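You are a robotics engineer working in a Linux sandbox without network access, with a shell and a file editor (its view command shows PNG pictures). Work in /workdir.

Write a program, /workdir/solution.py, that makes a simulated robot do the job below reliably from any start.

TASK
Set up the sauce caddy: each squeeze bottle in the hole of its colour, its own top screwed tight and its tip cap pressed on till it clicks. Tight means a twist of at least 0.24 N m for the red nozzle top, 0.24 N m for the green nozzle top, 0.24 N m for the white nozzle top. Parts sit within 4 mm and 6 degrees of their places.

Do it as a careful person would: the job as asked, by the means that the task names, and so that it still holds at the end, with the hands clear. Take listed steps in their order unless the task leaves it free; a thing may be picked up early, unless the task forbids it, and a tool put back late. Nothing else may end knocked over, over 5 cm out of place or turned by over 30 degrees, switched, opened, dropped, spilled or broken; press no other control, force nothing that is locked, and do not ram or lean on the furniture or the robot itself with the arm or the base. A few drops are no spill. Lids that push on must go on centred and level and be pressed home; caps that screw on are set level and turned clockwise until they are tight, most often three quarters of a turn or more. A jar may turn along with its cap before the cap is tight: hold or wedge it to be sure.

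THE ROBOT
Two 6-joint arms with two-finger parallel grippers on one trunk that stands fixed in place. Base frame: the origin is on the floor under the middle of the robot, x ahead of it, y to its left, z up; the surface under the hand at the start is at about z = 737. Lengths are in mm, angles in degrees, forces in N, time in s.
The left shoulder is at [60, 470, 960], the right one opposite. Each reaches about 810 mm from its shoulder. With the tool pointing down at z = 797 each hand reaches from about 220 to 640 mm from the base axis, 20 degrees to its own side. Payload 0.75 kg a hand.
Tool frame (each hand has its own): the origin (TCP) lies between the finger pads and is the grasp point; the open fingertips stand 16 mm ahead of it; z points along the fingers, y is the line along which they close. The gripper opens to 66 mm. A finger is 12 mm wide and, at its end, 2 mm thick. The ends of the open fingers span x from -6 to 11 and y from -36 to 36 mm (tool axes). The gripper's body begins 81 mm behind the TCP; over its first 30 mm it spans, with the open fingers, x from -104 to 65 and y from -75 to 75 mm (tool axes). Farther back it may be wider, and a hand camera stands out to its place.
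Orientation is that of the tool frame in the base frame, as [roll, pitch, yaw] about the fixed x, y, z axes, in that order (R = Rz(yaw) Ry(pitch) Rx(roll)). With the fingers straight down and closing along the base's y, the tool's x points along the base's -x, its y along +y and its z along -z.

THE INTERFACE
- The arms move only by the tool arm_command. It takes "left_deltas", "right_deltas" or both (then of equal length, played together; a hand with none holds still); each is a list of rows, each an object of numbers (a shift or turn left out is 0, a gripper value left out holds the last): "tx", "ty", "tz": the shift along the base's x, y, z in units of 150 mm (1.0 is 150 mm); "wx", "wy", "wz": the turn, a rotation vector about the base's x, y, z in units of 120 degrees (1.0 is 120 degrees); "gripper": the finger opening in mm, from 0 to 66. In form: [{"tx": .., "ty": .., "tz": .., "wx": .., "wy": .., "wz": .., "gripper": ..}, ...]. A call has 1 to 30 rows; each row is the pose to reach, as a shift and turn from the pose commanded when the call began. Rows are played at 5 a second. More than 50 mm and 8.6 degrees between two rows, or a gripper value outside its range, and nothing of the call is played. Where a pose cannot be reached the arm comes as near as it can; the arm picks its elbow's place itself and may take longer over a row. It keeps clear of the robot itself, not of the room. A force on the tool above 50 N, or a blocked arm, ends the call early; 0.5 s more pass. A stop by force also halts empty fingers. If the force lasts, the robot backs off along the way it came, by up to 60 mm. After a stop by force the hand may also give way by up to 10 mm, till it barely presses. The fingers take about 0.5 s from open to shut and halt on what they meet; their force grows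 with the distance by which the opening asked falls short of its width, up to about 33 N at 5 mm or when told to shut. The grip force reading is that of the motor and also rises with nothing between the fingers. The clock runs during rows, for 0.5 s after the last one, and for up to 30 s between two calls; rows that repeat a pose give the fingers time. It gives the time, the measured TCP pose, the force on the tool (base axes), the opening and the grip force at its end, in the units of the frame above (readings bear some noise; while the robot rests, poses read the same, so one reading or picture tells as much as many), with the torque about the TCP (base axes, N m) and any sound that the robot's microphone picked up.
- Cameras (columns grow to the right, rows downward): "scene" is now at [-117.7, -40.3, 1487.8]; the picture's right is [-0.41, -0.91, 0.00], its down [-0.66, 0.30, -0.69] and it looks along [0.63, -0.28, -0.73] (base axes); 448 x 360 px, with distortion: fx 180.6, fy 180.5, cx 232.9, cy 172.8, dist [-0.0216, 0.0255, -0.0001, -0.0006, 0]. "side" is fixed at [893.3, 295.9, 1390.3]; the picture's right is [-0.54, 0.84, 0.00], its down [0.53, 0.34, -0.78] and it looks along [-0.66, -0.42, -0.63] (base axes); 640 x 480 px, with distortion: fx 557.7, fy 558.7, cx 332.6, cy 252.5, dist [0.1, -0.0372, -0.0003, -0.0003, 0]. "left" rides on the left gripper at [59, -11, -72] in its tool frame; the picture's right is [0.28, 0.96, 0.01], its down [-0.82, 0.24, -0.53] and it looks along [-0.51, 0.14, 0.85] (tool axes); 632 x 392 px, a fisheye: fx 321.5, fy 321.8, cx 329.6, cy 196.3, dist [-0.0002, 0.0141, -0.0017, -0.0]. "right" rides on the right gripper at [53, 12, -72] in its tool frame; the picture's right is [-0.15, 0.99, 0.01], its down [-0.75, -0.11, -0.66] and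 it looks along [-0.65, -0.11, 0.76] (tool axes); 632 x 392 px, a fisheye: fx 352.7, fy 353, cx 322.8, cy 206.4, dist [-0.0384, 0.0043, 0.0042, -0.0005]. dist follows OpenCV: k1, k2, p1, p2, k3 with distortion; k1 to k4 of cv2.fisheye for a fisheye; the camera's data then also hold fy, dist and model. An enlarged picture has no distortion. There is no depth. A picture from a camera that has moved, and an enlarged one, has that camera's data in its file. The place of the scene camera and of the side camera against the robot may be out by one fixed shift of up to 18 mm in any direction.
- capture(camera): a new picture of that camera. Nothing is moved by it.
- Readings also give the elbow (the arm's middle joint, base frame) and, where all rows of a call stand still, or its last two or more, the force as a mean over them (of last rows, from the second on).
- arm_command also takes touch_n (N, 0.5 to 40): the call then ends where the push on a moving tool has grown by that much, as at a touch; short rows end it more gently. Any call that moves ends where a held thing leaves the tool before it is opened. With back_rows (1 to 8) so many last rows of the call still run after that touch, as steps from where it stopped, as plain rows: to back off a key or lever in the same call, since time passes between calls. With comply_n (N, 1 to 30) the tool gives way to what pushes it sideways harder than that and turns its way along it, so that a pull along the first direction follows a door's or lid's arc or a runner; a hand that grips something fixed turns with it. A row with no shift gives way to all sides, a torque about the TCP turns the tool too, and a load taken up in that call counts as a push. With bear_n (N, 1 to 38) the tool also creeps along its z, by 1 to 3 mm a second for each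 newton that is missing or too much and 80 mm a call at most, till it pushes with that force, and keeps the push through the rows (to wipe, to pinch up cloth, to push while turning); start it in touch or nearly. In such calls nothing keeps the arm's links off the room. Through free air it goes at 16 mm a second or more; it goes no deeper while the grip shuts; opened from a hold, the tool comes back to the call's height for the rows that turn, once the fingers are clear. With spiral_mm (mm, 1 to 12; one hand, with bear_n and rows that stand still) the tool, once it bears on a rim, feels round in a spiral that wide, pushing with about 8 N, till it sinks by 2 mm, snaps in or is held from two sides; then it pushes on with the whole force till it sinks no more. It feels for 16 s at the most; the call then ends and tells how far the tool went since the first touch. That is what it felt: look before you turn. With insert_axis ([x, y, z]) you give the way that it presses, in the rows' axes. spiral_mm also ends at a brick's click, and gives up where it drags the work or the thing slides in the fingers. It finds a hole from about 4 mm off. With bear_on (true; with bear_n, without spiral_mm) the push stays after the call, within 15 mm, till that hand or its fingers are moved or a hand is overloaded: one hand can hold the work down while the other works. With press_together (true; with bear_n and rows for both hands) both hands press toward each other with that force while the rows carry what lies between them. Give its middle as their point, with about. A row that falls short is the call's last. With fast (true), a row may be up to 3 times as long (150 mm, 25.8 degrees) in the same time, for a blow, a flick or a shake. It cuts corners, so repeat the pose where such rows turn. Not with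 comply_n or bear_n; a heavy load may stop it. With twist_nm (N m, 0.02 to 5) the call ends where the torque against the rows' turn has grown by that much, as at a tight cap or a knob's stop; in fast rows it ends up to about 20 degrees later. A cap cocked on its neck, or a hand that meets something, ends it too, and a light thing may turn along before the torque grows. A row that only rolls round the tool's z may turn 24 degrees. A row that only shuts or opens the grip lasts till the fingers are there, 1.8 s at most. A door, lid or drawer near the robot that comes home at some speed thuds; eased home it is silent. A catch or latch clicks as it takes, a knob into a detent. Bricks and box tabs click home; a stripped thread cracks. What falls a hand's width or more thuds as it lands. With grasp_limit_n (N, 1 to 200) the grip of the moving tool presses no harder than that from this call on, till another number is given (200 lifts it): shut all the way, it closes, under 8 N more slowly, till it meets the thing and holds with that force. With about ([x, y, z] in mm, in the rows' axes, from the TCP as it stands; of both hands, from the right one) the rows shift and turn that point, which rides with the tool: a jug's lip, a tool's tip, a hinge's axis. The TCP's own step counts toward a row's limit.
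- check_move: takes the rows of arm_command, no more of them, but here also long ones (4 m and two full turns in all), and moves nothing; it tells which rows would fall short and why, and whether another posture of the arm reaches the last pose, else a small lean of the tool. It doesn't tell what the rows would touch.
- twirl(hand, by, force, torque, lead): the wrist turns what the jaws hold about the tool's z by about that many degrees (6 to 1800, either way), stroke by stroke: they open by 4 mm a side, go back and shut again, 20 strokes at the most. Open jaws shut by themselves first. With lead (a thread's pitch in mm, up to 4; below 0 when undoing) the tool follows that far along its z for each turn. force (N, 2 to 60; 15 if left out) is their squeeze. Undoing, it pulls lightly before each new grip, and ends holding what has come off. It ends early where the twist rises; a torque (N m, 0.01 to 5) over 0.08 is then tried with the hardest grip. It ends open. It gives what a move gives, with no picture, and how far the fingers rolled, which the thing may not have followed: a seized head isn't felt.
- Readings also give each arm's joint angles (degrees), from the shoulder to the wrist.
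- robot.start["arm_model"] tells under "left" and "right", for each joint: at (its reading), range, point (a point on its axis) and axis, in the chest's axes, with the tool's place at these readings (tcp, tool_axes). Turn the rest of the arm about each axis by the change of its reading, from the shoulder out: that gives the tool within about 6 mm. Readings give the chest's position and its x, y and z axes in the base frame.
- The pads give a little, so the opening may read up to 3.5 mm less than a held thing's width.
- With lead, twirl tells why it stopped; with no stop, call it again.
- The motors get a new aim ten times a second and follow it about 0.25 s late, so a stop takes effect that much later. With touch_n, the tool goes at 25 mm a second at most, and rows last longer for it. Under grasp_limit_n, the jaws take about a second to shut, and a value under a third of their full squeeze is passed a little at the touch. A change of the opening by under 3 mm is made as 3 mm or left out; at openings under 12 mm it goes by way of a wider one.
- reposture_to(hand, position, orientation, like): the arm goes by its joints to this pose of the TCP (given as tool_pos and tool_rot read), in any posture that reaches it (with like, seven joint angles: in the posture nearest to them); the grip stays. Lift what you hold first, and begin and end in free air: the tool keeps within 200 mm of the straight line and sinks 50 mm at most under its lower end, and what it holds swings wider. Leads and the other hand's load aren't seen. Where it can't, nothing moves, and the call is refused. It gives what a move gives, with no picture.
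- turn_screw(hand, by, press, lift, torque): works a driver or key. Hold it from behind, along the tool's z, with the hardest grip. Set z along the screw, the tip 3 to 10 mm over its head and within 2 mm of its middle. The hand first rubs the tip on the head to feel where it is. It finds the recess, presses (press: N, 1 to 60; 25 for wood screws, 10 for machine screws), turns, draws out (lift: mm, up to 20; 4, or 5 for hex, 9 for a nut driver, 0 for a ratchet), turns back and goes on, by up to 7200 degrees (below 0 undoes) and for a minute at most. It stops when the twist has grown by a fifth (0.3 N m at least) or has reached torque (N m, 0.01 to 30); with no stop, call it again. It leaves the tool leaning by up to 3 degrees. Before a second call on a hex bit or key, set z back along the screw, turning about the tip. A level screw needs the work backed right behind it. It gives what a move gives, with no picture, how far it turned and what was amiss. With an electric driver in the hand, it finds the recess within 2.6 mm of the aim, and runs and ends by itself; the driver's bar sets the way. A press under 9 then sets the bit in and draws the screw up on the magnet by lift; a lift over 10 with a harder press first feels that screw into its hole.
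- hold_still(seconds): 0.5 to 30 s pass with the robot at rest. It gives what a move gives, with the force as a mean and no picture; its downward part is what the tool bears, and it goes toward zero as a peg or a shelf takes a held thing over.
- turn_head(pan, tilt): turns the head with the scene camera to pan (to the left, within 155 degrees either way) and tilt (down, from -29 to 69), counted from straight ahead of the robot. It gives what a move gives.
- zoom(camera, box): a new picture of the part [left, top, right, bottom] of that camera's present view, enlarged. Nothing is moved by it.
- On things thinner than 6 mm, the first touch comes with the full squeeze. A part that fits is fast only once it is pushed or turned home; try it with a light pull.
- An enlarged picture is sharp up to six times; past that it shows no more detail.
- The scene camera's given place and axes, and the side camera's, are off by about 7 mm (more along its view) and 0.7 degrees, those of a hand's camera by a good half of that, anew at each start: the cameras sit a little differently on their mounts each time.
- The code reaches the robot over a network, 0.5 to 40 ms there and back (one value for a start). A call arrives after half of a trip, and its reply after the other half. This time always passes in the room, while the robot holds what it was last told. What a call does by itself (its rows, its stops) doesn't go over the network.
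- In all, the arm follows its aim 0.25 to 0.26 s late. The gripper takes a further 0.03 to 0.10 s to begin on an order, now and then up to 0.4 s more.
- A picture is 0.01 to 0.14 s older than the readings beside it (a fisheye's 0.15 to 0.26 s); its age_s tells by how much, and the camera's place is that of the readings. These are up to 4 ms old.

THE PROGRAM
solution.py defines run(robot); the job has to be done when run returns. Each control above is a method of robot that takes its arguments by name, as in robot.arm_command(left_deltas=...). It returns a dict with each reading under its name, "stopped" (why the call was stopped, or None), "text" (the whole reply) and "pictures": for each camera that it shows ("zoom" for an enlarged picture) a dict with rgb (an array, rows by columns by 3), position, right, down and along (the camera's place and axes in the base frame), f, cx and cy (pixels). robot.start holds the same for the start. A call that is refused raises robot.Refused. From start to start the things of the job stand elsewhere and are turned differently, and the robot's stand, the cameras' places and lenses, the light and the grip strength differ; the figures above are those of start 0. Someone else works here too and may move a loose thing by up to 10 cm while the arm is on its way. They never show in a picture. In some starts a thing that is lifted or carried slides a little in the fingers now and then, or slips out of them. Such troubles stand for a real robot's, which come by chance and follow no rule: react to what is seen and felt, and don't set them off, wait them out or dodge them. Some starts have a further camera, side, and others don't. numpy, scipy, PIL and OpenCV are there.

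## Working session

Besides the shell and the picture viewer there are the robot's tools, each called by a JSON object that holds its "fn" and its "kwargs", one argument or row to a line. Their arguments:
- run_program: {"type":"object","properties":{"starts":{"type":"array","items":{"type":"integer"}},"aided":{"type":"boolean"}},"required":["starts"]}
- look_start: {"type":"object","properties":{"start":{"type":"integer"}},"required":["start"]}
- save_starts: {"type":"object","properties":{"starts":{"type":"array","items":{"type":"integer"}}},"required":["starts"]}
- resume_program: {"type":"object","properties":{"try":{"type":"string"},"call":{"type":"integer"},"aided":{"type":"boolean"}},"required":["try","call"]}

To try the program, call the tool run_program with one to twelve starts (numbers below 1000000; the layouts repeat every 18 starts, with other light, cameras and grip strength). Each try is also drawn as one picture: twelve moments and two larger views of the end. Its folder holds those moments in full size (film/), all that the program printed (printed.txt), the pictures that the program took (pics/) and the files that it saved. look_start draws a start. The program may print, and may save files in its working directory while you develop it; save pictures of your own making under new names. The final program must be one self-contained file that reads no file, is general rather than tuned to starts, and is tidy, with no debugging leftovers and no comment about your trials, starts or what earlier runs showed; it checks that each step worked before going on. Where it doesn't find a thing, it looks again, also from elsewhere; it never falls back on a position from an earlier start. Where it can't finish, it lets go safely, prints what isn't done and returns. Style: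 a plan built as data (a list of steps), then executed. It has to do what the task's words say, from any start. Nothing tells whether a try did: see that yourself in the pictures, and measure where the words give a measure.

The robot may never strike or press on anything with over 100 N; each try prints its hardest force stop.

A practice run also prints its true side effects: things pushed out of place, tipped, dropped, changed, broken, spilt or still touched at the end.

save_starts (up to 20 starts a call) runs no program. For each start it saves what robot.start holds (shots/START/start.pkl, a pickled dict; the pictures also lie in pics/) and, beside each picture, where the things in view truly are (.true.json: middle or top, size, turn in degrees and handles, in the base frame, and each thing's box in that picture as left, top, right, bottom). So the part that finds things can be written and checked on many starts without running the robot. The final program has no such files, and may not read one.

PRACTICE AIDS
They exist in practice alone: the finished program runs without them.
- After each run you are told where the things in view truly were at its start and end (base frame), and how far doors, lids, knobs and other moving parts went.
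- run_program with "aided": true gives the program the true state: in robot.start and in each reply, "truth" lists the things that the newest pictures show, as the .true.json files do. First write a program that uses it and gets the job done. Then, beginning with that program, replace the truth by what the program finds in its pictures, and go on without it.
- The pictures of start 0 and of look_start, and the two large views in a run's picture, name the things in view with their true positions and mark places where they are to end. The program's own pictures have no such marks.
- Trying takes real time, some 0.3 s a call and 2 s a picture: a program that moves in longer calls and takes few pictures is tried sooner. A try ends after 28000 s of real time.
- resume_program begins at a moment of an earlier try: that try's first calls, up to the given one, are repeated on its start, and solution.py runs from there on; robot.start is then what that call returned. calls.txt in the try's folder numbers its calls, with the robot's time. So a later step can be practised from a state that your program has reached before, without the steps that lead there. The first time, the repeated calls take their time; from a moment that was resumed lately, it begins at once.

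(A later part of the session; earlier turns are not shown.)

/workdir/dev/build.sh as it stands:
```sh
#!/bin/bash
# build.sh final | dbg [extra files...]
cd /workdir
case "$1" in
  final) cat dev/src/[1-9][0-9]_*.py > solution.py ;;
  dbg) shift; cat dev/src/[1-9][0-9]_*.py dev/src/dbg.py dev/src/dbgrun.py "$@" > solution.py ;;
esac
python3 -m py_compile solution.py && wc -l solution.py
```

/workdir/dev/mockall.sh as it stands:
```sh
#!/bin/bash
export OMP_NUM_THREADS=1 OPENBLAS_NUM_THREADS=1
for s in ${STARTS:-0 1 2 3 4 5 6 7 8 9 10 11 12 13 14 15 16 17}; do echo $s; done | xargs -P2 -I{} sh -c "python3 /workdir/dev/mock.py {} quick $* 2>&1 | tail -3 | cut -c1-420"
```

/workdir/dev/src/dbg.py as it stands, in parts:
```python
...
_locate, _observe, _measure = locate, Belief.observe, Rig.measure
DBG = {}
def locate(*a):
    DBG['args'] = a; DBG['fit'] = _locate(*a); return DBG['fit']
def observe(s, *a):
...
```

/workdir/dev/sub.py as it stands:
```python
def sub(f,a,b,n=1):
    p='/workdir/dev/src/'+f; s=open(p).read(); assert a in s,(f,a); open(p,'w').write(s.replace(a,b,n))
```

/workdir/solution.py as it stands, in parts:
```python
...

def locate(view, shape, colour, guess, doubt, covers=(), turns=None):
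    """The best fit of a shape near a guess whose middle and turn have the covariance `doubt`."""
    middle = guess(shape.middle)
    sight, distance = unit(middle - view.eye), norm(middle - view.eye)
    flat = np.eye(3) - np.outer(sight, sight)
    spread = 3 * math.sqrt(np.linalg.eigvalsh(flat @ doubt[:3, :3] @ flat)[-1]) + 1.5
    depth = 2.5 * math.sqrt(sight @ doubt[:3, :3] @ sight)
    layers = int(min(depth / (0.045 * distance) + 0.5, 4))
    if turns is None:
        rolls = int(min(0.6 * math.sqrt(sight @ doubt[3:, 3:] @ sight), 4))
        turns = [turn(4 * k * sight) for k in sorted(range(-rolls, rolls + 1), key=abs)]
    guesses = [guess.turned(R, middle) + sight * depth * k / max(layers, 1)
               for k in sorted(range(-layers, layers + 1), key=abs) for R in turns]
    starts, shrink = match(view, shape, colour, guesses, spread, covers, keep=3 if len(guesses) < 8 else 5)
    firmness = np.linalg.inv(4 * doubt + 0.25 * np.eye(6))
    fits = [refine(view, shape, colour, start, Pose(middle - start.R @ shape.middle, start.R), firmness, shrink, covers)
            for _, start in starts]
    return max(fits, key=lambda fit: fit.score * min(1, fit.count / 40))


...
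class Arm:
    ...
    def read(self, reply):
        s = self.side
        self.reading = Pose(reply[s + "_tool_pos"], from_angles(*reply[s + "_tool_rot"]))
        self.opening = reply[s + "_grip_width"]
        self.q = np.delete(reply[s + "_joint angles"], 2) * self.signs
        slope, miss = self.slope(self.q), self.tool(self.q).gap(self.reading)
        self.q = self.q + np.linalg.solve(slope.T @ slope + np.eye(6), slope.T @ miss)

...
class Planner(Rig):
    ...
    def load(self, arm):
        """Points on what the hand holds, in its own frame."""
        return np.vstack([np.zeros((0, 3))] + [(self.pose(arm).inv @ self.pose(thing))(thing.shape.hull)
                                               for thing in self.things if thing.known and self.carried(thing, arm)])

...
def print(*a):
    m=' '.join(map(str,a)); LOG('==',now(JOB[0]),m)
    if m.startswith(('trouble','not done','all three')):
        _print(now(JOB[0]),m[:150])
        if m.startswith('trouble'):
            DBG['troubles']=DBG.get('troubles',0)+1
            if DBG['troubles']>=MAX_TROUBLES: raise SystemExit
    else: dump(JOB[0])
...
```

{"fn": "run_program", "kwargs": {
  "starts": [0,2,3,10,11,12,15,17],
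  "aided": true
}}

```text
start 0: the program crashed; ended at 6 s after 1 calls; force stops 0; side effects: none; picture: runs/024_start0/film.png
truly, at the start (base frame, mm): wooden sauce caddy middle [468.0, -115.0, 780.0], turned -99.0 degrees; red squeeze bottle middle [530.0, 109.0, 813.0], turned -104.0 degrees; green squeeze bottle middle [370.0, 162.0, 813.0], turned -96.0 degrees; white squeeze bottle middle [612.0, 82.0, 813.0], turned 138.0 degrees; red nozzle top middle [350.0, -72.0, 770.0], turned -143.0 degrees; red tip cap middle [408.0, -294.0, 754.0], turned 54.0 degrees; green nozzle top middle [391.0, -493.0, 770.0], turned -129.0 degrees; green tip cap middle [321.0, -468.0, 754.0], turned 103.0 degrees; white nozzle top middle [266.0, -218.0, 770.0], turned 95.0 degrees; white tip cap middle [297.0, -342.0, 754.0], turned 141.0 degrees; yellow drying board middle [415.0, -99.0, 742.0], turned -104.0 degrees; sauce caddy leaflet middle [680.0, -240.0, 869.0], turned -104.0 degrees
truly, at the end (base frame, mm): wooden sauce caddy middle [468.0, -115.0, 780.0], turned -99.0 degrees; red squeeze bottle middle [530.0, 109.0, 813.0], turned -104.0 degrees; green squeeze bottle middle [370.0, 162.0, 813.0], turned -96.0 degrees; white squeeze bottle middle [612.0, 82.0, 813.0], turned 138.0 degrees; red nozzle top middle [350.0, -72.0, 770.0], turned -143.0 degrees; red tip cap middle [408.0, -294.0, 754.0], turned 54.0 degrees; green nozzle top middle [391.0, -493.0, 770.0], turned -129.0 degrees; green tip cap middle [321.0, -468.0, 754.0], turned 103.0 degrees; white nozzle top middle [266.0, -218.0, 770.0], turned 95.0 degrees; white tip cap middle [297.0, -342.0, 754.0], turned 141.0 degrees; sauce caddy leaflet middle [680.0, -240.0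, 869.0], turned -104.0 degrees; yellow drying board middle [415.0, -99.0, 742.0], turned -104.0 degrees
Traceback (most recent call last):
  File "solution.py", line 2181, in run
    else: _run(Logged(robot))
          ~~~~^^^^^^^^^^^^^^^
  File "solution.py", line 2046, in run
    if not any(attempt(job, job.look_round) for _ in range(3)):
           ~~~^^^^^^^^^^^^^^^^^^^^^^^^^^^^^^^^^^^^^^^^^^^^^^^^
  File "solution.py", line 2046, in <genexpr>
    if not any(attempt(job, job.look_round) for _ in range(3)):
               ~~~~~~~^^^^^^^^^^^^^^^^^^^^^
  File "solution.py", line 2020, in attempt
    act()
    ~~~^^
  File "solution.py", line 1857, in look_round
    self.park(arm)
    ~~~~~~~~~^^^^^
  File "solution.py", line 1186, in park
    self.travel(arm, self.home[arm])
    ~~~~~~~~~~~^^^^^^^^^^^^^^^^^^^^^
  File "solution.py", line 2132, in g
    if after: LOG('  '+now(s),name,'->',after(s,r,*a,**k))
              ~~~^^^^^^^^^^^^^^^^^^^^^^^^^^^^^^^^^^^^^^^^^
  File "solution.py", line 2077, in LOG
    with open('log.txt', 'a') as f: print(*a, file=f)
                                    ~~~~~^^^^^^^^^^^^
TypeError: print() got an unexpected keyword argument 'file'

During handling of the above exception, another exception occurred:

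Traceback (most recent call last):
  File "solution.py", line 2184, in run
    import traceback; LOG(traceback.format_exc()); _print(traceback.format_exc()[-400:])
                      ~~~^^^^^^^^^^^^^^^^^^^^^^^^
  File "solution.py", line 2077, in LOG
    with open('log.txt', 'a') as f: print(*a, file=f)
                                    ~~~~~^^^^^^^^^^^^
TypeError: print() got an unexpected keyword argument 'file'

start 2: the program crashed; ended at 4 s after 1 calls; force stops 0; side effects: none; picture: runs/024_start2/film.png
truly, at the start (base frame, mm): wooden sauce caddy middle [522.0, 67.0, 792.0], turned -75.0 degrees; red squeeze bottle middle [306.0, 217.0, 825.0], turned -26.0 degrees; green squeeze bottle middle [317.0, 90.0, 825.0], turned -19.0 degrees; white squeeze bottle middle [512.0, 408.0, 825.0], turned 81.0 degrees; red nozzle top middle [360.0, -93.0, 782.0], turned 86.0 degrees; red tip cap middle [370.0, -283.0, 766.0], turned -129.0 degrees; green nozzle top middle [355.0, -16.0, 782.0], turned 112.0 degrees; green tip cap middle [550.0, -124.0, 766.0], turned 104.0 degrees; white nozzle top middle [567.0, -294.0, 782.0], turned 47.0 degrees; white tip cap middle [578.0, -162.0, 766.0], turned 96.0 degrees; yellow drying board middle [447.0, 93.0, 754.0], turned -87.0 degrees
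truly, at the end (base frame, mm): wooden sauce caddy middle [522.0, 67.0, 792.0], turned -75.0 degrees; red squeeze bottle middle [306.0, 217.0, 825.0], turned -26.0 degrees; green squeeze bottle middle [317.0, 90.0, 825.0], turned -19.0 degrees; white squeeze bottle middle [512.0, 408.0, 825.0], turned 81.0 degrees; red nozzle top middle [360.0, -93.0, 782.0], turned 86.0 degrees; red tip cap middle [370.0, -283.0, 766.0], turned -129.0 degrees; green nozzle top middle [355.0, -16.0, 782.0], turned 112.0 degrees; green tip cap middle [550.0, -124.0, 766.0], turned 104.0 degrees; white nozzle top middle [567.0, -294.0, 782.0], turned 47.0 degrees; white tip cap middle [578.0, -162.0, 766.0], turned 96.0 degrees; yellow drying board middle [447.0, 93.0, 754.0], turned -87.0 degrees
Traceback (most recent call last):
  File "solution.py", line 2181, in run
    else: _run(Logged(robot))
          ~~~~^^^^^^^^^^^^^^^
  File "solution.py", line 2046, in run
    if not any(attempt(job, job.look_round) for _ in range(3)):
           ~~~^^^^^^^^^^^^^^^^^^^^^^^^^^^^^^^^^^^^^^^^^^^^^^^^
  File "solution.py", line 2046, in <genexpr>
    if not any(attempt(job, job.look_round) for _ in range(3)):
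               ~~~~~~~^^^^^^^^^^^^^^^^^^^^^
  File "solution.py", line 2020, in attempt
    act()
    ~~~^^
  File "solution.py", line 1857, in look_round
    self.park(arm)
    ~~~~~~~~~^^^^^
  File "solution.py", line 1186, in park
    self.travel(arm, self.home[arm])
    ~~~~~~~~~~~^^^^^^^^^^^^^^^^^^^^^
  File "solution.py", line 2132, in g
    if after: LOG('  '+now(s),name,'->',after(s,r,*a,**k))
              ~~~^^^^^^^^^^^^^^^^^^^^^^^^^^^^^^^^^^^^^^^^^
  File "solution.py", line 2077, in LOG
    with open('log.txt', 'a') as f: print(*a, file=f)
                                    ~~~~~^^^^^^^^^^^^
TypeError: print() got an unexpected keyword argument 'file'

During handling of the above exception, another exception occurred:

Traceback (most recent call last):
  File "solution.py", line 2184, in run
    import traceback; LOG(traceback.format_exc()); _print(traceback.format_exc()[-400:])
                      ~~~^^^^^^^^^^^^^^^^^^^^^^^^
  File "solution.py", line 2077, in LOG
    with open('log.txt', 'a') as f: print(*a, file=f)
                                    ~~~~~^^^^^^^^^^^^
TypeError: print() got an unexpected keyword argument 'file'

start 3: the program crashed; ended at 4 s after 1 calls; force stops 0; side effects: none; picture: runs/024_start3/film.png
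truly, at the start (base frame, mm): wooden sauce caddy middle [563.0, -18.0, 780.0], turned -90.0 degrees; red squeeze bottle middle [365.0, 23.0, 813.0], turned -132.0 degrees; green squeeze bottle middle [382.0, 320.0, 813.0], turned -135.0 degrees; white squeeze bottle middle [390.0, 134.0, 813.0], turned 5.0 degrees; red nozzle top middle [593.0, -296.0, 770.0], turned -13.0 degrees; red tip cap middle [583.0, -428.0, 754.0], turned 102.0 degrees; green nozzle top middle [387.0, -88.0, 770.0], turned 163.0 degrees; green tip cap middle [488.0, -280.0, 754.0], turned 121.0 degrees; white nozzle top middle [418.0, -221.0, 770.0], turned 10.0 degrees; white tip cap middle [360.0, -380.0, 754.0], turned 137.0 degrees; yellow drying board middle [491.0, -42.0, 742.0], turned -90.0 degrees
truly, at the end (base frame, mm): wooden sauce caddy middle [563.0, -18.0, 780.0], turned -90.0 degrees; red squeeze bottle middle [365.0, 23.0, 813.0], turned -132.0 degrees; green squeeze bottle middle [382.0, 320.0, 813.0], turned -135.0 degrees; white squeeze bottle middle [390.0, 134.0, 813.0], turned 5.0 degrees; red nozzle top middle [593.0, -296.0, 770.0], turned -13.0 degrees; red tip cap middle [583.0, -428.0, 754.0], turned 102.0 degrees; green nozzle top middle [387.0, -88.0, 770.0], turned 163.0 degrees; green tip cap middle [488.0, -280.0, 754.0], turned 121.0 degrees; white nozzle top middle [418.0, -221.0, 770.0], turned 10.0 degrees; white tip cap middle [360.0, -380.0, 754.0], turned 137.0 degrees; yellow drying board middle [491.0, -42.0, 742.0], turned -90.0 degrees
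Traceback (most recent call last):
  File "solution.py", line 2181, in run
    else: _run(Logged(robot))
          ~~~~^^^^^^^^^^^^^^^
  File "solution.py", line 2046, in run
    if not any(attempt(job, job.look_round) for _ in range(3)):
           ~~~^^^^^^^^^^^^^^^^^^^^^^^^^^^^^^^^^^^^^^^^^^^^^^^^
  File "solution.py", line 2046, in <genexpr>
    if not any(attempt(job, job.look_round) for _ in range(3)):
               ~~~~~~~^^^^^^^^^^^^^^^^^^^^^
  File "solution.py", line 2020, in attempt
    act()
    ~~~^^
  File "solution.py", line 1857, in look_round
    self.park(arm)
    ~~~~~~~~~^^^^^
  File "solution.py", line 1186, in park
    self.travel(arm, self.home[arm])
    ~~~~~~~~~~~^^^^^^^^^^^^^^^^^^^^^
  File "solution.py", line 2132, in g
    if after: LOG('  '+now(s),name,'->',after(s,r,*a,**k))
              ~~~^^^^^^^^^^^^^^^^^^^^^^^^^^^^^^^^^^^^^^^^^
  File "solution.py", line 2077, in LOG
    with open('log.txt', 'a') as f: print(*a, file=f)
                                    ~~~~~^^^^^^^^^^^^
TypeError: print() got an unexpected keyword argument 'file'

During handling of the above exception, another exception occurred:

Traceback (most recent call last):
  File "solution.py", line 2184, in run
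    import traceback; LOG(traceback.format_exc()); _print(traceback.format_exc()[-400:])
                      ~~~^^^^^^^^^^^^^^^^^^^^^^^^
  File "solution.py", line 2077, in LOG
    with open('log.txt', 'a') as f: print(*a, file=f)
                                    ~~~~~^^^^^^^^^^^^
TypeError: print() got an unexpected keyword argument 'file'

start 10: the program crashed; ended at 5 s after 1 calls; force stops 0; side effects: none; picture: runs/024_start10/film.png
truly, at the start (base frame, mm): wooden sauce caddy middle [545.0, -32.0, 781.0], turned -92.0 degrees; red squeeze bottle middle [576.0, 306.0, 814.0], turned -24.0 degrees; green squeeze bottle middle [534.0, 192.0, 814.0], turned -145.0 degrees; white squeeze bottle middle [385.0, 124.0, 814.0], turned -20.0 degrees; red nozzle top middle [303.0, -308.0, 771.0], turned -36.0 degrees; red tip cap middle [505.0, -436.0, 755.0], turned -83.0 degrees; green nozzle top middle [546.0, -281.0, 771.0], turned 18.0 degrees; green tip cap middle [406.0, -312.0, 755.0], turned -121.0 degrees; white nozzle top middle [357.0, -52.0, 771.0], turned -111.0 degrees; white tip cap middle [369.0, -116.0, 755.0], turned -145.0 degrees; yellow drying board middle [480.0, -31.0, 743.0], turned -100.0 degrees; sauce caddy leaflet middle [778.0, -193.0, 870.0], turned -90.0 degrees
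truly, at the end (base frame, mm): wooden sauce caddy middle [545.0, -32.0, 781.0], turned -92.0 degrees; red squeeze bottle middle [576.0, 306.0, 814.0], turned -24.0 degrees; green squeeze bottle middle [534.0, 192.0, 814.0], turned -145.0 degrees; white squeeze bottle middle [385.0, 124.0, 814.0], turned -20.0 degrees; red nozzle top middle [303.0, -308.0, 771.0], turned -36.0 degrees; red tip cap middle [505.0, -436.0, 755.0], turned -83.0 degrees; green nozzle top middle [546.0, -281.0, 771.0], turned 18.0 degrees; green tip cap middle [406.0, -312.0, 755.0], turned -121.0 degrees; white nozzle top middle [357.0, -52.0, 771.0], turned -111.0 degrees; white tip cap middle [369.0, -116.0, 755.0], turned -145.0 degrees; yellow drying board middle [480.0, -31.0, 743.0], turned -100.0 degrees; sauce caddy leaflet middle [778.0, -193.0, 870.0], turned -90.0 degrees
Traceback (most recent call last):
  File "solution.py", line 2181, in run
    else: _run(Logged(robot))
          ~~~~^^^^^^^^^^^^^^^
  File "solution.py", line 2046, in run
    if not any(attempt(job, job.look_round) for _ in range(3)):
           ~~~^^^^^^^^^^^^^^^^^^^^^^^^^^^^^^^^^^^^^^^^^^^^^^^^
  File "solution.py", line 2046, in <genexpr>
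    if not any(attempt(job, job.look_round) for _ in range(3)):
               ~~~~~~~^^^^^^^^^^^^^^^^^^^^^
  File "solution.py", line 2020, in attempt
    act()
    ~~~^^
  File "solution.py", line 1857, in look_round
    self.park(arm)
    ~~~~~~~~~^^^^^
  File "solution.py", line 1186, in park
    self.travel(arm, self.home[arm])
    ~~~~~~~~~~~^^^^^^^^^^^^^^^^^^^^^
  File "solution.py", line 2132, in g
    if after: LOG('  '+now(s),name,'->',after(s,r,*a,**k))
              ~~~^^^^^^^^^^^^^^^^^^^^^^^^^^^^^^^^^^^^^^^^^
  File "solution.py", line 2077, in LOG
    with open('log.txt', 'a') as f: print(*a, file=f)
                                    ~~~~~^^^^^^^^^^^^
TypeError: print() got an unexpected keyword argument 'file'

During handling of the above exception, another exception occurred:

Traceback (most recent call last):
  File "solution.py", line 2184, in run
    import traceback; LOG(traceback.format_exc()); _print(traceback.format_exc()[-400:])
                      ~~~^^^^^^^^^^^^^^^^^^^^^^^^
  File "solution.py", line 2077, in LOG
    with open('log.txt', 'a') as f: print(*a, file=f)
                                    ~~~~~^^^^^^^^^^^^
TypeError: print() got an unexpected keyword argument 'file'

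start 11: the program crashed; ended at 5 s after 1 calls; force stops 0; side effects: none; picture: runs/024_start11/film.png
truly, at the start (base frame, mm): wooden sauce caddy middle [562.0, -38.0, 779.0], turned -96.0 degrees; red squeeze bottle middle [374.0, 87.0, 812.0], turned 147.0 degrees; green squeeze bottle middle [406.0, 160.0, 812.0], turned 125.0 degrees; white squeeze bottle middle [477.0, 296.0, 812.0], turned 144.0 degrees; red nozzle top middle [334.0, -162.0, 770.0], turned 139.0 degrees; red tip cap middle [548.0, -398.0, 753.0], turned 22.0 degrees; green nozzle top middle [404.0, -304.0, 770.0], turned 176.0 degrees; green tip cap middle [464.0, -294.0, 753.0], turned 162.0 degrees; white nozzle top middle [373.0, -6.0, 770.0], turned -129.0 degrees; white tip cap middle [383.0, -395.0, 753.0], turned 56.0 degrees; yellow drying board middle [476.0, -43.0, 741.0], turned -95.0 degrees
truly, at the end (base frame, mm): wooden sauce caddy middle [562.0, -38.0, 779.0], turned -96.0 degrees; red squeeze bottle middle [374.0, 87.0, 812.0], turned 147.0 degrees; green squeeze bottle middle [406.0, 160.0, 812.0], turned 125.0 degrees; white squeeze bottle middle [477.0, 296.0, 812.0], turned 144.0 degrees; red nozzle top middle [334.0, -162.0, 770.0], turned 139.0 degrees; red tip cap middle [548.0, -398.0, 753.0], turned 22.0 degrees; green nozzle top middle [404.0, -304.0, 770.0], turned 176.0 degrees; green tip cap middle [464.0, -294.0, 753.0], turned 162.0 degrees; white nozzle top middle [373.0, -6.0, 770.0], turned -129.0 degrees; white tip cap middle [383.0, -395.0, 753.0], turned 56.0 degrees; yellow drying board middle [476.0, -43.0, 741.0], turned -95.0 degrees
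Traceback (most recent call last):
  File "solution.py", line 2181, in run
    else: _run(Logged(robot))
          ~~~~^^^^^^^^^^^^^^^
  File "solution.py", line 2046, in run
    if not any(attempt(job, job.look_round) for _ in range(3)):
           ~~~^^^^^^^^^^^^^^^^^^^^^^^^^^^^^^^^^^^^^^^^^^^^^^^^
  File "solution.py", line 2046, in <genexpr>
    if not any(attempt(job, job.look_round) for _ in range(3)):
               ~~~~~~~^^^^^^^^^^^^^^^^^^^^^
  File "solution.py", line 2020, in attempt
    act()
    ~~~^^
  File "solution.py", line 1857, in look_round
    self.park(arm)
    ~~~~~~~~~^^^^^
  File "solution.py", line 1186, in park
    self.travel(arm, self.home[arm])
    ~~~~~~~~~~~^^^^^^^^^^^^^^^^^^^^^
  File "solution.py", line 2132, in g
    if after: LOG('  '+now(s),name,'->',after(s,r,*a,**k))
              ~~~^^^^^^^^^^^^^^^^^^^^^^^^^^^^^^^^^^^^^^^^^
  File "solution.py", line 2077, in LOG
    with open('log.txt', 'a') as f: print(*a, file=f)
                                    ~~~~~^^^^^^^^^^^^
TypeError: print() got an unexpected keyword argument 'file'

During handling of the above exception, another exception occurred:

Traceback (most recent call last):
  File "solution.py", line 2184, in run
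    import traceback; LOG(traceback.format_exc()); _print(traceback.format_exc()[-400:])
                      ~~~^^^^^^^^^^^^^^^^^^^^^^^^
  File "solution.py", line 2077, in LOG
    with open('log.txt', 'a') as f: print(*a, file=f)
                                    ~~~~~^^^^^^^^^^^^
TypeError: print() got an unexpected keyword argument 'file'

start 12: the program crashed; ended at 4 s after 1 calls; force stops 0; side effects: none; picture: runs/024_start12/film.png
truly, at the start (base frame, mm): wooden sauce caddy middle [528.0, 75.0, 776.0], turned -77.0 degrees; red squeeze bottle middle [360.0, 171.0, 809.0], turned 30.0 degrees; green squeeze bottle middle [492.0, 341.0, 809.0], turned -10.0 degrees; white squeeze bottle middle [328.0, 365.0, 809.0], turned -141.0 degrees; red nozzle top middle [318.0, 39.0, 767.0], turned -155.0 degrees; red tip cap middle [337.0, -12.0, 750.0], turned -44.0 degrees; green nozzle top middle [358.0, -103.0, 767.0], turned 118.0 degrees; green tip cap middle [465.0, -250.0, 750.0], turned -106.0 degrees; white nozzle top middle [401.0, -193.0, 767.0], turned -179.0 degrees; white tip cap middle [578.0, -224.0, 750.0], turned 9.0 degrees; yellow drying board middle [439.0, 76.0, 738.0], turned -83.0 degrees
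truly, at the end (base frame, mm): wooden sauce caddy middle [528.0, 75.0, 776.0], turned -77.0 degrees; red squeeze bottle middle [360.0, 171.0, 809.0], turned 30.0 degrees; green squeeze bottle middle [492.0, 341.0, 809.0], turned -10.0 degrees; white squeeze bottle middle [328.0, 365.0, 809.0], turned -141.0 degrees; red nozzle top middle [318.0, 39.0, 767.0], turned -155.0 degrees; red tip cap middle [337.0, -12.0, 750.0], turned -44.0 degrees; green nozzle top middle [358.0, -103.0, 767.0], turned 118.0 degrees; green tip cap middle [465.0, -250.0, 750.0], turned -106.0 degrees; white nozzle top middle [401.0, -193.0, 767.0], turned -179.0 degrees; white tip cap middle [578.0, -224.0, 750.0], turned 9.0 degrees; yellow drying board middle [439.0, 76.0, 738.0], turned -83.0 degrees
Traceback (most recent call last):
  File "solution.py", line 2181, in run
    else: _run(Logged(robot))
          ~~~~^^^^^^^^^^^^^^^
  File "solution.py", line 2046, in run
    if not any(attempt(job, job.look_round) for _ in range(3)):
           ~~~^^^^^^^^^^^^^^^^^^^^^^^^^^^^^^^^^^^^^^^^^^^^^^^^
  File "solution.py", line 2046, in <genexpr>
    if not any(attempt(job, job.look_round) for _ in range(3)):
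               ~~~~~~~^^^^^^^^^^^^^^^^^^^^^
  File "solution.py", line 2020, in attempt
    act()
    ~~~^^
  File "solution.py", line 1857, in look_round
    self.park(arm)
    ~~~~~~~~~^^^^^
  File "solution.py", line 1186, in park
    self.travel(arm, self.home[arm])
    ~~~~~~~~~~~^^^^^^^^^^^^^^^^^^^^^
  File "solution.py", line 2132, in g
    if after: LOG('  '+now(s),name,'->',after(s,r,*a,**k))
              ~~~^^^^^^^^^^^^^^^^^^^^^^^^^^^^^^^^^^^^^^^^^
  File "solution.py", line 2077, in LOG
    with open('log.txt', 'a') as f: print(*a, file=f)
                                    ~~~~~^^^^^^^^^^^^
TypeError: print() got an unexpected keyword argument 'file'

During handling of the above exception, another exception occurred:

Traceback (most recent call last):
  File "solution.py", line 2184, in run
    import traceback; LOG(traceback.format_exc()); _print(traceback.format_exc()[-400:])
                      ~~~^^^^^^^^^^^^^^^^^^^^^^^^
  File "solution.py", line 2077, in LOG
    with open('log.txt', 'a') as f: print(*a, file=f)
                                    ~~~~~^^^^^^^^^^^^
TypeError: print() got an unexpected keyword argument 'file'

start 15: the program crashed; ended at 6 s after 1 calls; force stops 0; side effects: none; picture: runs/024_start15/film.png
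truly, at the start (base frame, mm): wooden sauce caddy middle [512.0, -155.0, 782.0], turned -98.0 degrees; red squeeze bottle middle [480.0, 181.0, 815.0], turned -6.0 degrees; green squeeze bottle middle [575.0, 83.0, 815.0], turned 66.0 degrees; white squeeze bottle middle [372.0, 118.0, 815.0], turned 128.0 degrees; red nozzle top middle [257.0, -399.0, 773.0], turned -101.0 degrees; red tip cap middle [495.0, -424.0, 756.0], turned 32.0 degrees; green nozzle top middle [328.0, -43.0, 773.0], turned 7.0 degrees; green tip cap middle [394.0, -286.0, 756.0], turned -31.0 degrees; white nozzle top middle [334.0, -172.0, 773.0], turned -137.0 degrees; white tip cap middle [243.0, -336.0, 756.0], turned -109.0 degrees; yellow drying board middle [428.0, -117.0, 744.0], turned -102.0 degrees; sauce caddy leaflet middle [691.0, -230.0, 872.0], turned -101.0 degrees
truly, at the end (base frame, mm): wooden sauce caddy middle [512.0, -155.0, 782.0], turned -98.0 degrees; red squeeze bottle middle [480.0, 181.0, 815.0], turned -6.0 degrees; green squeeze bottle middle [575.0, 83.0, 815.0], turned 66.0 degrees; white squeeze bottle middle [372.0, 118.0, 815.0], turned 128.0 degrees; red nozzle top middle [257.0, -399.0, 773.0], turned -101.0 degrees; red tip cap middle [495.0, -424.0, 756.0], turned 32.0 degrees; green nozzle top middle [328.0, -43.0, 773.0], turned 7.0 degrees; green tip cap middle [394.0, -286.0, 756.0], turned -31.0 degrees; white nozzle top middle [334.0, -172.0, 773.0], turned -137.0 degrees; white tip cap middle [243.0, -336.0, 756.0], turned -109.0 degrees; yellow drying board middle [428.0, -117.0, 744.0], turned -102.0 degrees; sauce caddy leaflet middle [691.0, -230.0, 872.0], turned -101.0 degrees
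Traceback (most recent call last):
  File "solution.py", line 2181, in run
    else: _run(Logged(robot))
          ~~~~^^^^^^^^^^^^^^^
  File "solution.py", line 2046, in run
    if not any(attempt(job, job.look_round) for _ in range(3)):
           ~~~^^^^^^^^^^^^^^^^^^^^^^^^^^^^^^^^^^^^^^^^^^^^^^^^
  File "solution.py", line 2046, in <genexpr>
    if not any(attempt(job, job.look_round) for _ in range(3)):
               ~~~~~~~^^^^^^^^^^^^^^^^^^^^^
  File "solution.py", line 2020, in attempt
    act()
    ~~~^^
  File "solution.py", line 1857, in look_round
    self.park(arm)
    ~~~~~~~~~^^^^^
  File "solution.py", line 1186, in park
    self.travel(arm, self.home[arm])
    ~~~~~~~~~~~^^^^^^^^^^^^^^^^^^^^^
  File "solution.py", line 2132, in g
    if after: LOG('  '+now(s),name,'->',after(s,r,*a,**k))
              ~~~^^^^^^^^^^^^^^^^^^^^^^^^^^^^^^^^^^^^^^^^^
  File "solution.py", line 2077, in LOG
    with open('log.txt', 'a') as f: print(*a, file=f)
                                    ~~~~~^^^^^^^^^^^^
TypeError: print() got an unexpected keyword argument 'file'

During handling of the above exception, another exception occurred:

Traceback (most recent call last):
  File "solution.py", line 2184, in run
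    import traceback; LOG(traceback.format_exc()); _print(traceback.format_exc()[-400:])
                      ~~~^^^^^^^^^^^^^^^^^^^^^^^^
  File "solution.py", line 2077, in LOG
    with open('log.txt', 'a') as f: print(*a, file=f)
                                    ~~~~~^^^^^^^^^^^^
TypeError: print() got an unexpected keyword argument 'file'

start 17: the program crashed; ended at 6 s after 1 calls; force stops 0; side effects: none; picture: runs/024_start17/film.png
truly, at the start (base frame, mm): wooden sauce caddy middle [513.0, -151.0, 779.0], turned -100.0 degrees; red squeeze bottle middle [518.0, 111.0, 812.0], turned -179.0 degrees; green squeeze bottle middle [517.0, 268.0, 812.0], turned 151.0 degrees; white squeeze bottle middle [364.0, -44.0, 812.0], turned 146.0 degrees; red nozzle top middle [391.0, -161.0, 770.0], turned -160.0 degrees; red tip cap middle [232.0, -340.0, 753.0], turned 154.0 degrees; green nozzle top middle [490.0, -392.0, 770.0], turned -125.0 degrees; green tip cap middle [326.0, -332.0, 753.0], turned 168.0 degrees; white nozzle top middle [251.0, -426.0, 770.0], turned 176.0 degrees; white tip cap middle [276.0, -363.0, 753.0], turned 130.0 degrees; yellow drying board middle [431.0, -124.0, 741.0], turned -104.0 degrees; brown carton back bottom flap middle [330.0, -115.0, 605.0], turned to 0.0 degrees (shut 90.0, open 0.0); sauce caddy leaflet middle [748.0, -219.0, 869.0], turned -94.0 degrees
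truly, at the end (base frame, mm): wooden sauce caddy middle [513.0, -151.0, 779.0], turned -100.0 degrees; red squeeze bottle middle [518.0, 111.0, 812.0], turned -179.0 degrees; green squeeze bottle middle [517.0, 268.0, 812.0], turned 151.0 degrees; white squeeze bottle middle [364.0, -44.0, 812.0], turned 146.0 degrees; red nozzle top middle [391.0, -161.0, 770.0], turned -160.0 degrees; red tip cap middle [232.0, -340.0, 753.0], turned 154.0 degrees; green nozzle top middle [490.0, -392.0, 770.0], turned -125.0 degrees; green tip cap middle [326.0, -332.0, 753.0], turned 168.0 degrees; white nozzle top middle [251.0, -426.0, 770.0], turned 176.0 degrees; white tip cap middle [276.0, -363.0, 753.0], turned 130.0 degrees; yellow drying board middle [431.0, -124.0, 741.0], turned -104.0 degrees; sauce caddy leaflet middle [748.0, -219.0, 869.0], turned -94.0 degrees
truly, parts that move: brown carton back bottom flap turns from 90 (shut) to 0 (open) degrees: 0 at the start, 0 to 0 on the way, 0 at the end
Traceback (most recent call last):
  File "solution.py", line 2181, in run
    else: _run(Logged(robot))
          ~~~~^^^^^^^^^^^^^^^
  File "solution.py", line 2046, in run
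    if not any(attempt(job, job.look_round) for _ in range(3)):
           ~~~^^^^^^^^^^^^^^^^^^^^^^^^^^^^^^^^^^^^^^^^^^^^^^^^
  File "solution.py", line 2046, in <genexpr>
    if not any(attempt(job, job.look_round) for _ in range(3)):
               ~~~~~~~^^^^^^^^^^^^^^^^^^^^^
  File "solution.py", line 2020, in attempt
    act()
    ~~~^^
  File "solution.py", line 1857, in look_round
    self.park(arm)
    ~~~~~~~~~^^^^^
  File "solution.py", line 1186, in park
    self.travel(arm, self.home[arm])
    ~~~~~~~~~~~^^^^^^^^^^^^^^^^^^^^^
  File "solution.py", line 2132, in g
    if after: LOG('  '+now(s),name,'->',after(s,r,*a,**k))
              ~~~^^^^^^^^^^^^^^^^^^^^^^^^^^^^^^^^^^^^^^^^^
  File "solution.py", line 2077, in LOG
    with open('log.txt', 'a') as f: print(*a, file=f)
                                    ~~~~~^^^^^^^^^^^^
TypeError: print() got an unexpected keyword argument 'file'

During handling of the above exception, another exception occurred:

Traceback (most recent call last):
  File "solution.py", line 2184, in run
    import traceback; LOG(traceback.format_exc()); _print(traceback.format_exc()[-400:])
                      ~~~^^^^^^^^^^^^^^^^^^^^^^^^
  File "solution.py", line 2077, in LOG
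    with open('log.txt', 'a') as f: print(*a, file=f)
                                    ~~~~~^^^^^^^^^^^^
TypeError: print() got an unexpected keyword argument 'file'
```

```bash
cd /workdir; sed -i "s/    with open('log.txt', 'a') as f: print(\*a, file=f)/    with open('log.txt', 'a') as f: f.write(' '.join(map(str, a)) + '\\\\n')/" dev/src/dbg.py; grep -n -A1 "def LOG" dev/src/dbg.py
dev/build.sh dbg
```

```text
23:def LOG(*a):
24-    with open('log.txt', 'a') as f: f.write(' '.join(map(str, a)) + '\n')
2184 solution.py
```

{"fn": "run_program", "kwargs": {
  "starts": [10],
  "aided": true
}}

```text
start 10: the program ran to its end; ended at 10 s after 10 calls; force stops 0; side effects: none; picture: runs/025_start10/film.png
truly, at the start (base frame, mm): wooden sauce caddy middle [545.0, -32.0, 781.0], turned -92.0 degrees; red squeeze bottle middle [576.0, 306.0, 814.0], turned -24.0 degrees; green squeeze bottle middle [534.0, 192.0, 814.0], turned -145.0 degrees; white squeeze bottle middle [385.0, 124.0, 814.0], turned -20.0 degrees; red nozzle top middle [303.0, -308.0, 771.0], turned -36.0 degrees; red tip cap middle [505.0, -436.0, 755.0], turned -83.0 degrees; green nozzle top middle [546.0, -281.0, 771.0], turned 18.0 degrees; green tip cap middle [406.0, -312.0, 755.0], turned -121.0 degrees; white nozzle top middle [357.0, -52.0, 771.0], turned -111.0 degrees; white tip cap middle [369.0, -116.0, 755.0], turned -145.0 degrees; yellow drying board middle [480.0, -31.0, 743.0], turned -100.0 degrees; sauce caddy leaflet middle [778.0, -193.0, 870.0], turned -90.0 degrees
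truly, at the end (base frame, mm): wooden sauce caddy middle [545.0, -32.0, 781.0], turned -92.0 degrees; red squeeze bottle middle [576.0, 306.0, 814.0], turned -24.0 degrees; green squeeze bottle middle [534.0, 192.0, 814.0], turned -145.0 degrees; white squeeze bottle middle [385.0, 124.0, 814.0], turned -20.0 degrees; red nozzle top middle [303.0, -308.0, 771.0], turned -36.0 degrees; red tip cap middle [505.0, -436.0, 755.0], turned -83.0 degrees; green nozzle top middle [546.0, -281.0, 771.0], turned 18.0 degrees; green tip cap middle [406.0, -312.0, 755.0], turned -121.0 degrees; white nozzle top middle [357.0, -52.0, 771.0], turned -111.0 degrees; white tip cap middle [369.0, -116.0, 755.0], turned -145.0 degrees
tion.py", line 563, in find_caddy
    fits.append(locate(part, CADDY, None, guess, np.diag([25, 25, 100, 0.3, 0.3, 9]),
                ~~~~~~^^^^^^^^^^^^^^^^^^^^^^^^^^^^^^^^^^^^^^^^^^^^^^^^^^^^^^^^^^^^^^^
                       turns=[rz(a) for a in (0, -2, 2, -4, 4)]))
                       ^^^^^^^^^^^^^^^^^^^^^^^^^^^^^^^^^^^^^^^^^
TypeError: locate() got an unexpected keyword argument 'turns'
```

```bash
cd /workdir; python3 - <<'E'
exec(open('/workdir/dev/sub.py').read())
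sub('dbg.py','''def locate(*a):
    DBG['args'] = a; DBG['fit'] = _locate(*a); return DBG['fit']''','''def locate(view, shape, colour, guess, doubt, covers=(), turns=None):
    DBG['args'] = a = view, shape, colour, guess, doubt, covers, turns; DBG['fit'] = _locate(*a); return DBG['fit']''')
E
cat > dev/replay.py <<'E'
"""python3 dev/replay.py RUN START : replays a run's replies into the present solution.py (in /tmp/replay) while the calls agree in name"""
import sys,os,glob,pickle,cv2
d=glob.glob(f'/workdir/runs/{int(sys.argv[1]):03d}_start{sys.argv[2]}')[0]; src=open('/workdir/solution.py').read()
os.makedirs('/tmp/replay',exist_ok=True); os.chdir('/tmp/replay'); [os.remove(f) for f in glob.glob('*')]
fh=open(d+'/log.pkl','rb')
def nxt(name):
    try: n,kw,r=pickle.load(fh)
    except EOFError: print('end of log at',name); os._exit(0)
    if n!=name: print('diverged',n,name); os._exit(0)
    for p in r.get('pictures',{}).values(): p['rgb']=cv2.imdecode(p['rgb'],1)[...,::-1].copy()
    return r
class R:
    class Refused(Exception): pass
    def __init__(s): s.start=nxt('start')
    def __getattr__(s,n): return lambda **kw: nxt(n)
G={'__name__':'sol'}; exec(compile(src,'solution.py','exec'),G); G['run'](R())
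E
dev/build.sh dbg; time python3 -u dev/replay.py 25 10; cat /tmp/replay/log.txt | cut -c1-200; cat /tmp/mock_flip.txt | cut -c1-300
```

```text
2184 solution.py
end of log at arm_command
  #1 t5 travel -> left [ -9. -21.  97.  -0. 103.   1.]
  #2 t8 travel -> right [  9. -21.  97.   0. 103.  -1.]
    v001 #10 scene caddy ok 0.80 n296 s0.9 moved [-0.1  0.   0.1  0.3  0.7  0.1] d949 0.0s
  #10 t10 seek -> caddy True [548. -29. 799.] err [3.4 2.8 0.2] tilt 0/0.2
    v002 #10 scene red bottle ok 0.76 n218 s1.0 moved [ 3.7  1.6 -3.6  0.5 -0.8  0. ] d1015 0.0s
  #10 t10 seek -> red bottle True [579. 311. 812.] err [ 3.2  5.1 -2. ] tilt 0/0.7
    v003 #10 scene green bottle ok 0.76 n218 s0.9 moved [ 3.5  1.  -3.6  0.4 -0.6  0. ] d957 0.0s
  #10 t10 seek -> green bottle True [537. 196. 812.] err [ 2.8  4.5 -1.8] tilt 0/0.6
    v004 #10 scene white bottle ok 0.66 n218 s0.6 moved [ 2.7  0.7 -3.7  0.1  0.  -3.2] d849 0.1s
  #10 t10 seek -> white bottle True [387. 127. 812.] err [ 2.3  2.7 -1.5] tilt 0/0.1
    v005 #10 scene red top ok 0.74 n202 s0.4 moved [ 1.1 -0.8 -1.8  0.4 -0.4 -0. ] d883 0.0s
  #10 t10 seek -> red top True [ 307. -307.  770.] err [ 3.7  0.6 -0.8] tilt 0/0.3
    v006 #10 scene green top ok 0.79 n196 s0.5 moved [ 0.6 -0.2 -0.6 -0.1  0.8  2.8] d1012 0.0s
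  #10 t10 seek -> green top True [ 549. -278.  771.] err [ 2.6  2.6 -0.5] tilt 0/0.3
    v007 #10 scene white top ok 0.69 n202 s0.6 moved [ 0.7 -0.  -1.   1.   0.  -3.3] d857 0.0s
  #10 t10 seek -> white top True [360. -51. 770.] err [ 2.6  1.4 -0.6] tilt 0/0.4
    v008 #10 scene red cap ok 0.61 n104 s1.2 moved [-0.7  0.6  0.8 -4.8  3.2  2.1] d1050 0.0s
  #10 t10 seek -> red cap True [ 507. -435.  754.] err [ 2.1  1.4 -0.9] tilt 90/90.3
    v009 #10 scene green cap ok 0.65 n104 s1.6 moved [-2.1  1.3  2.6  4.6 -2.9 -3.6] d945 0.0s
  #10 t10 seek -> green cap True [ 409. -311.  754.] err [ 2.7  1.4 -1. ] tilt 90/89.6
    v010 #10 scene white cap ok 0.53 n104 s2.0 moved [-0.1 -0.  -0.1 -4.6  7.1 -0.6] d880 0.0s
  #10 t10 seek -> white cap True [ 369. -115.  754.] err [ 0.4  1.2 -0.9] tilt 90/89.5
== #10 t10 learn how the arms truly stand
checkpoint 10
1 flip cpu 63s robot 754s calls 373 | shift green top | all three bottles stand in the caddy, closed and capped
0 flip cpu 67s robot 812s calls 397 | shift red top | all three bottles stand in the caddy, closed and capped
2 flip cpu 54s robot 728s calls 367 | shift green top | all three bottles stand in the caddy, closed and capped
3 flip cpu 53s robot 764s calls 382 | shift green top | shift white top | all three bottles stand in the caddy, closed and capped
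real	0m20.892s
user	0m15.342s
sys	0m0.060s
```

{"fn": "run_program", "kwargs": {
  "starts": [10],
  "aided": true
}}

```text
start 10: the program ran to its end; ended at 956 s after 595 calls; force stops 0; side effects: sauce red is still touched; picture: runs/026_start10/film.png
truly, at the start (base frame, mm): wooden sauce caddy middle [545.0, -32.0, 781.0], turned -92.0 degrees; red squeeze bottle middle [576.0, 306.0, 814.0], turned -24.0 degrees; green squeeze bottle middle [534.0, 192.0, 814.0], turned -145.0 degrees; white squeeze bottle middle [385.0, 124.0, 814.0], turned -20.0 degrees; red nozzle top middle [303.0, -308.0, 771.0], turned -36.0 degrees; red tip cap middle [505.0, -436.0, 755.0], turned -83.0 degrees; green nozzle top middle [546.0, -281.0, 771.0], turned 18.0 degrees; green tip cap middle [406.0, -312.0, 755.0], turned -121.0 degrees; white nozzle top middle [357.0, -52.0, 771.0], turned -111.0 degrees; white tip cap middle [369.0, -116.0, 755.0], turned -145.0 degrees; yellow drying board middle [480.0, -31.0, 743.0], turned -100.0 degrees; sauce caddy leaflet middle [778.0, -193.0, 870.0], turned -90.0 degrees
truly, at the end (base frame, mm): wooden sauce caddy middle [545.0, -31.0, 781.0], turned -91.0 degrees; red squeeze bottle middle [292.0, 429.0, 1171.0], turned -106.0 degrees; green squeeze bottle middle [554.0, -32.0, 822.0], turned 139.0 degrees; white squeeze bottle middle [385.0, 124.0, 814.0], turned -20.0 degrees; red nozzle top middle [367.0, 416.0, 1185.0], turned 86.0 degrees; red tip cap middle [504.0, -436.0, 754.0], turned -175.0 degrees; green nozzle top middle [554.0, -32.0, 898.0], turned -156.0 degrees; green tip cap middle [554.0, -32.0, 920.0], turned -158.0 degrees; white nozzle top middle [468.0, -367.0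, 771.0], turned -142.0 degrees; white tip cap middle [381.0, -109.0, 754.0], turned 129.0 degrees; yellow drying board middle [480.0, -31.0, 743.0], turned -100.0 degrees; sauce caddy leaflet middle [778.0, -193.0, 870.0], turned -90.0 degrees
#268 t411 trouble: the green cap doesn't click
#409 t648 trouble: the red bottle can't be held where it stands
#563 t872 trouble: the red top is not where it should be
#595 t956 trouble: the red top is not where it should be
gave up
```

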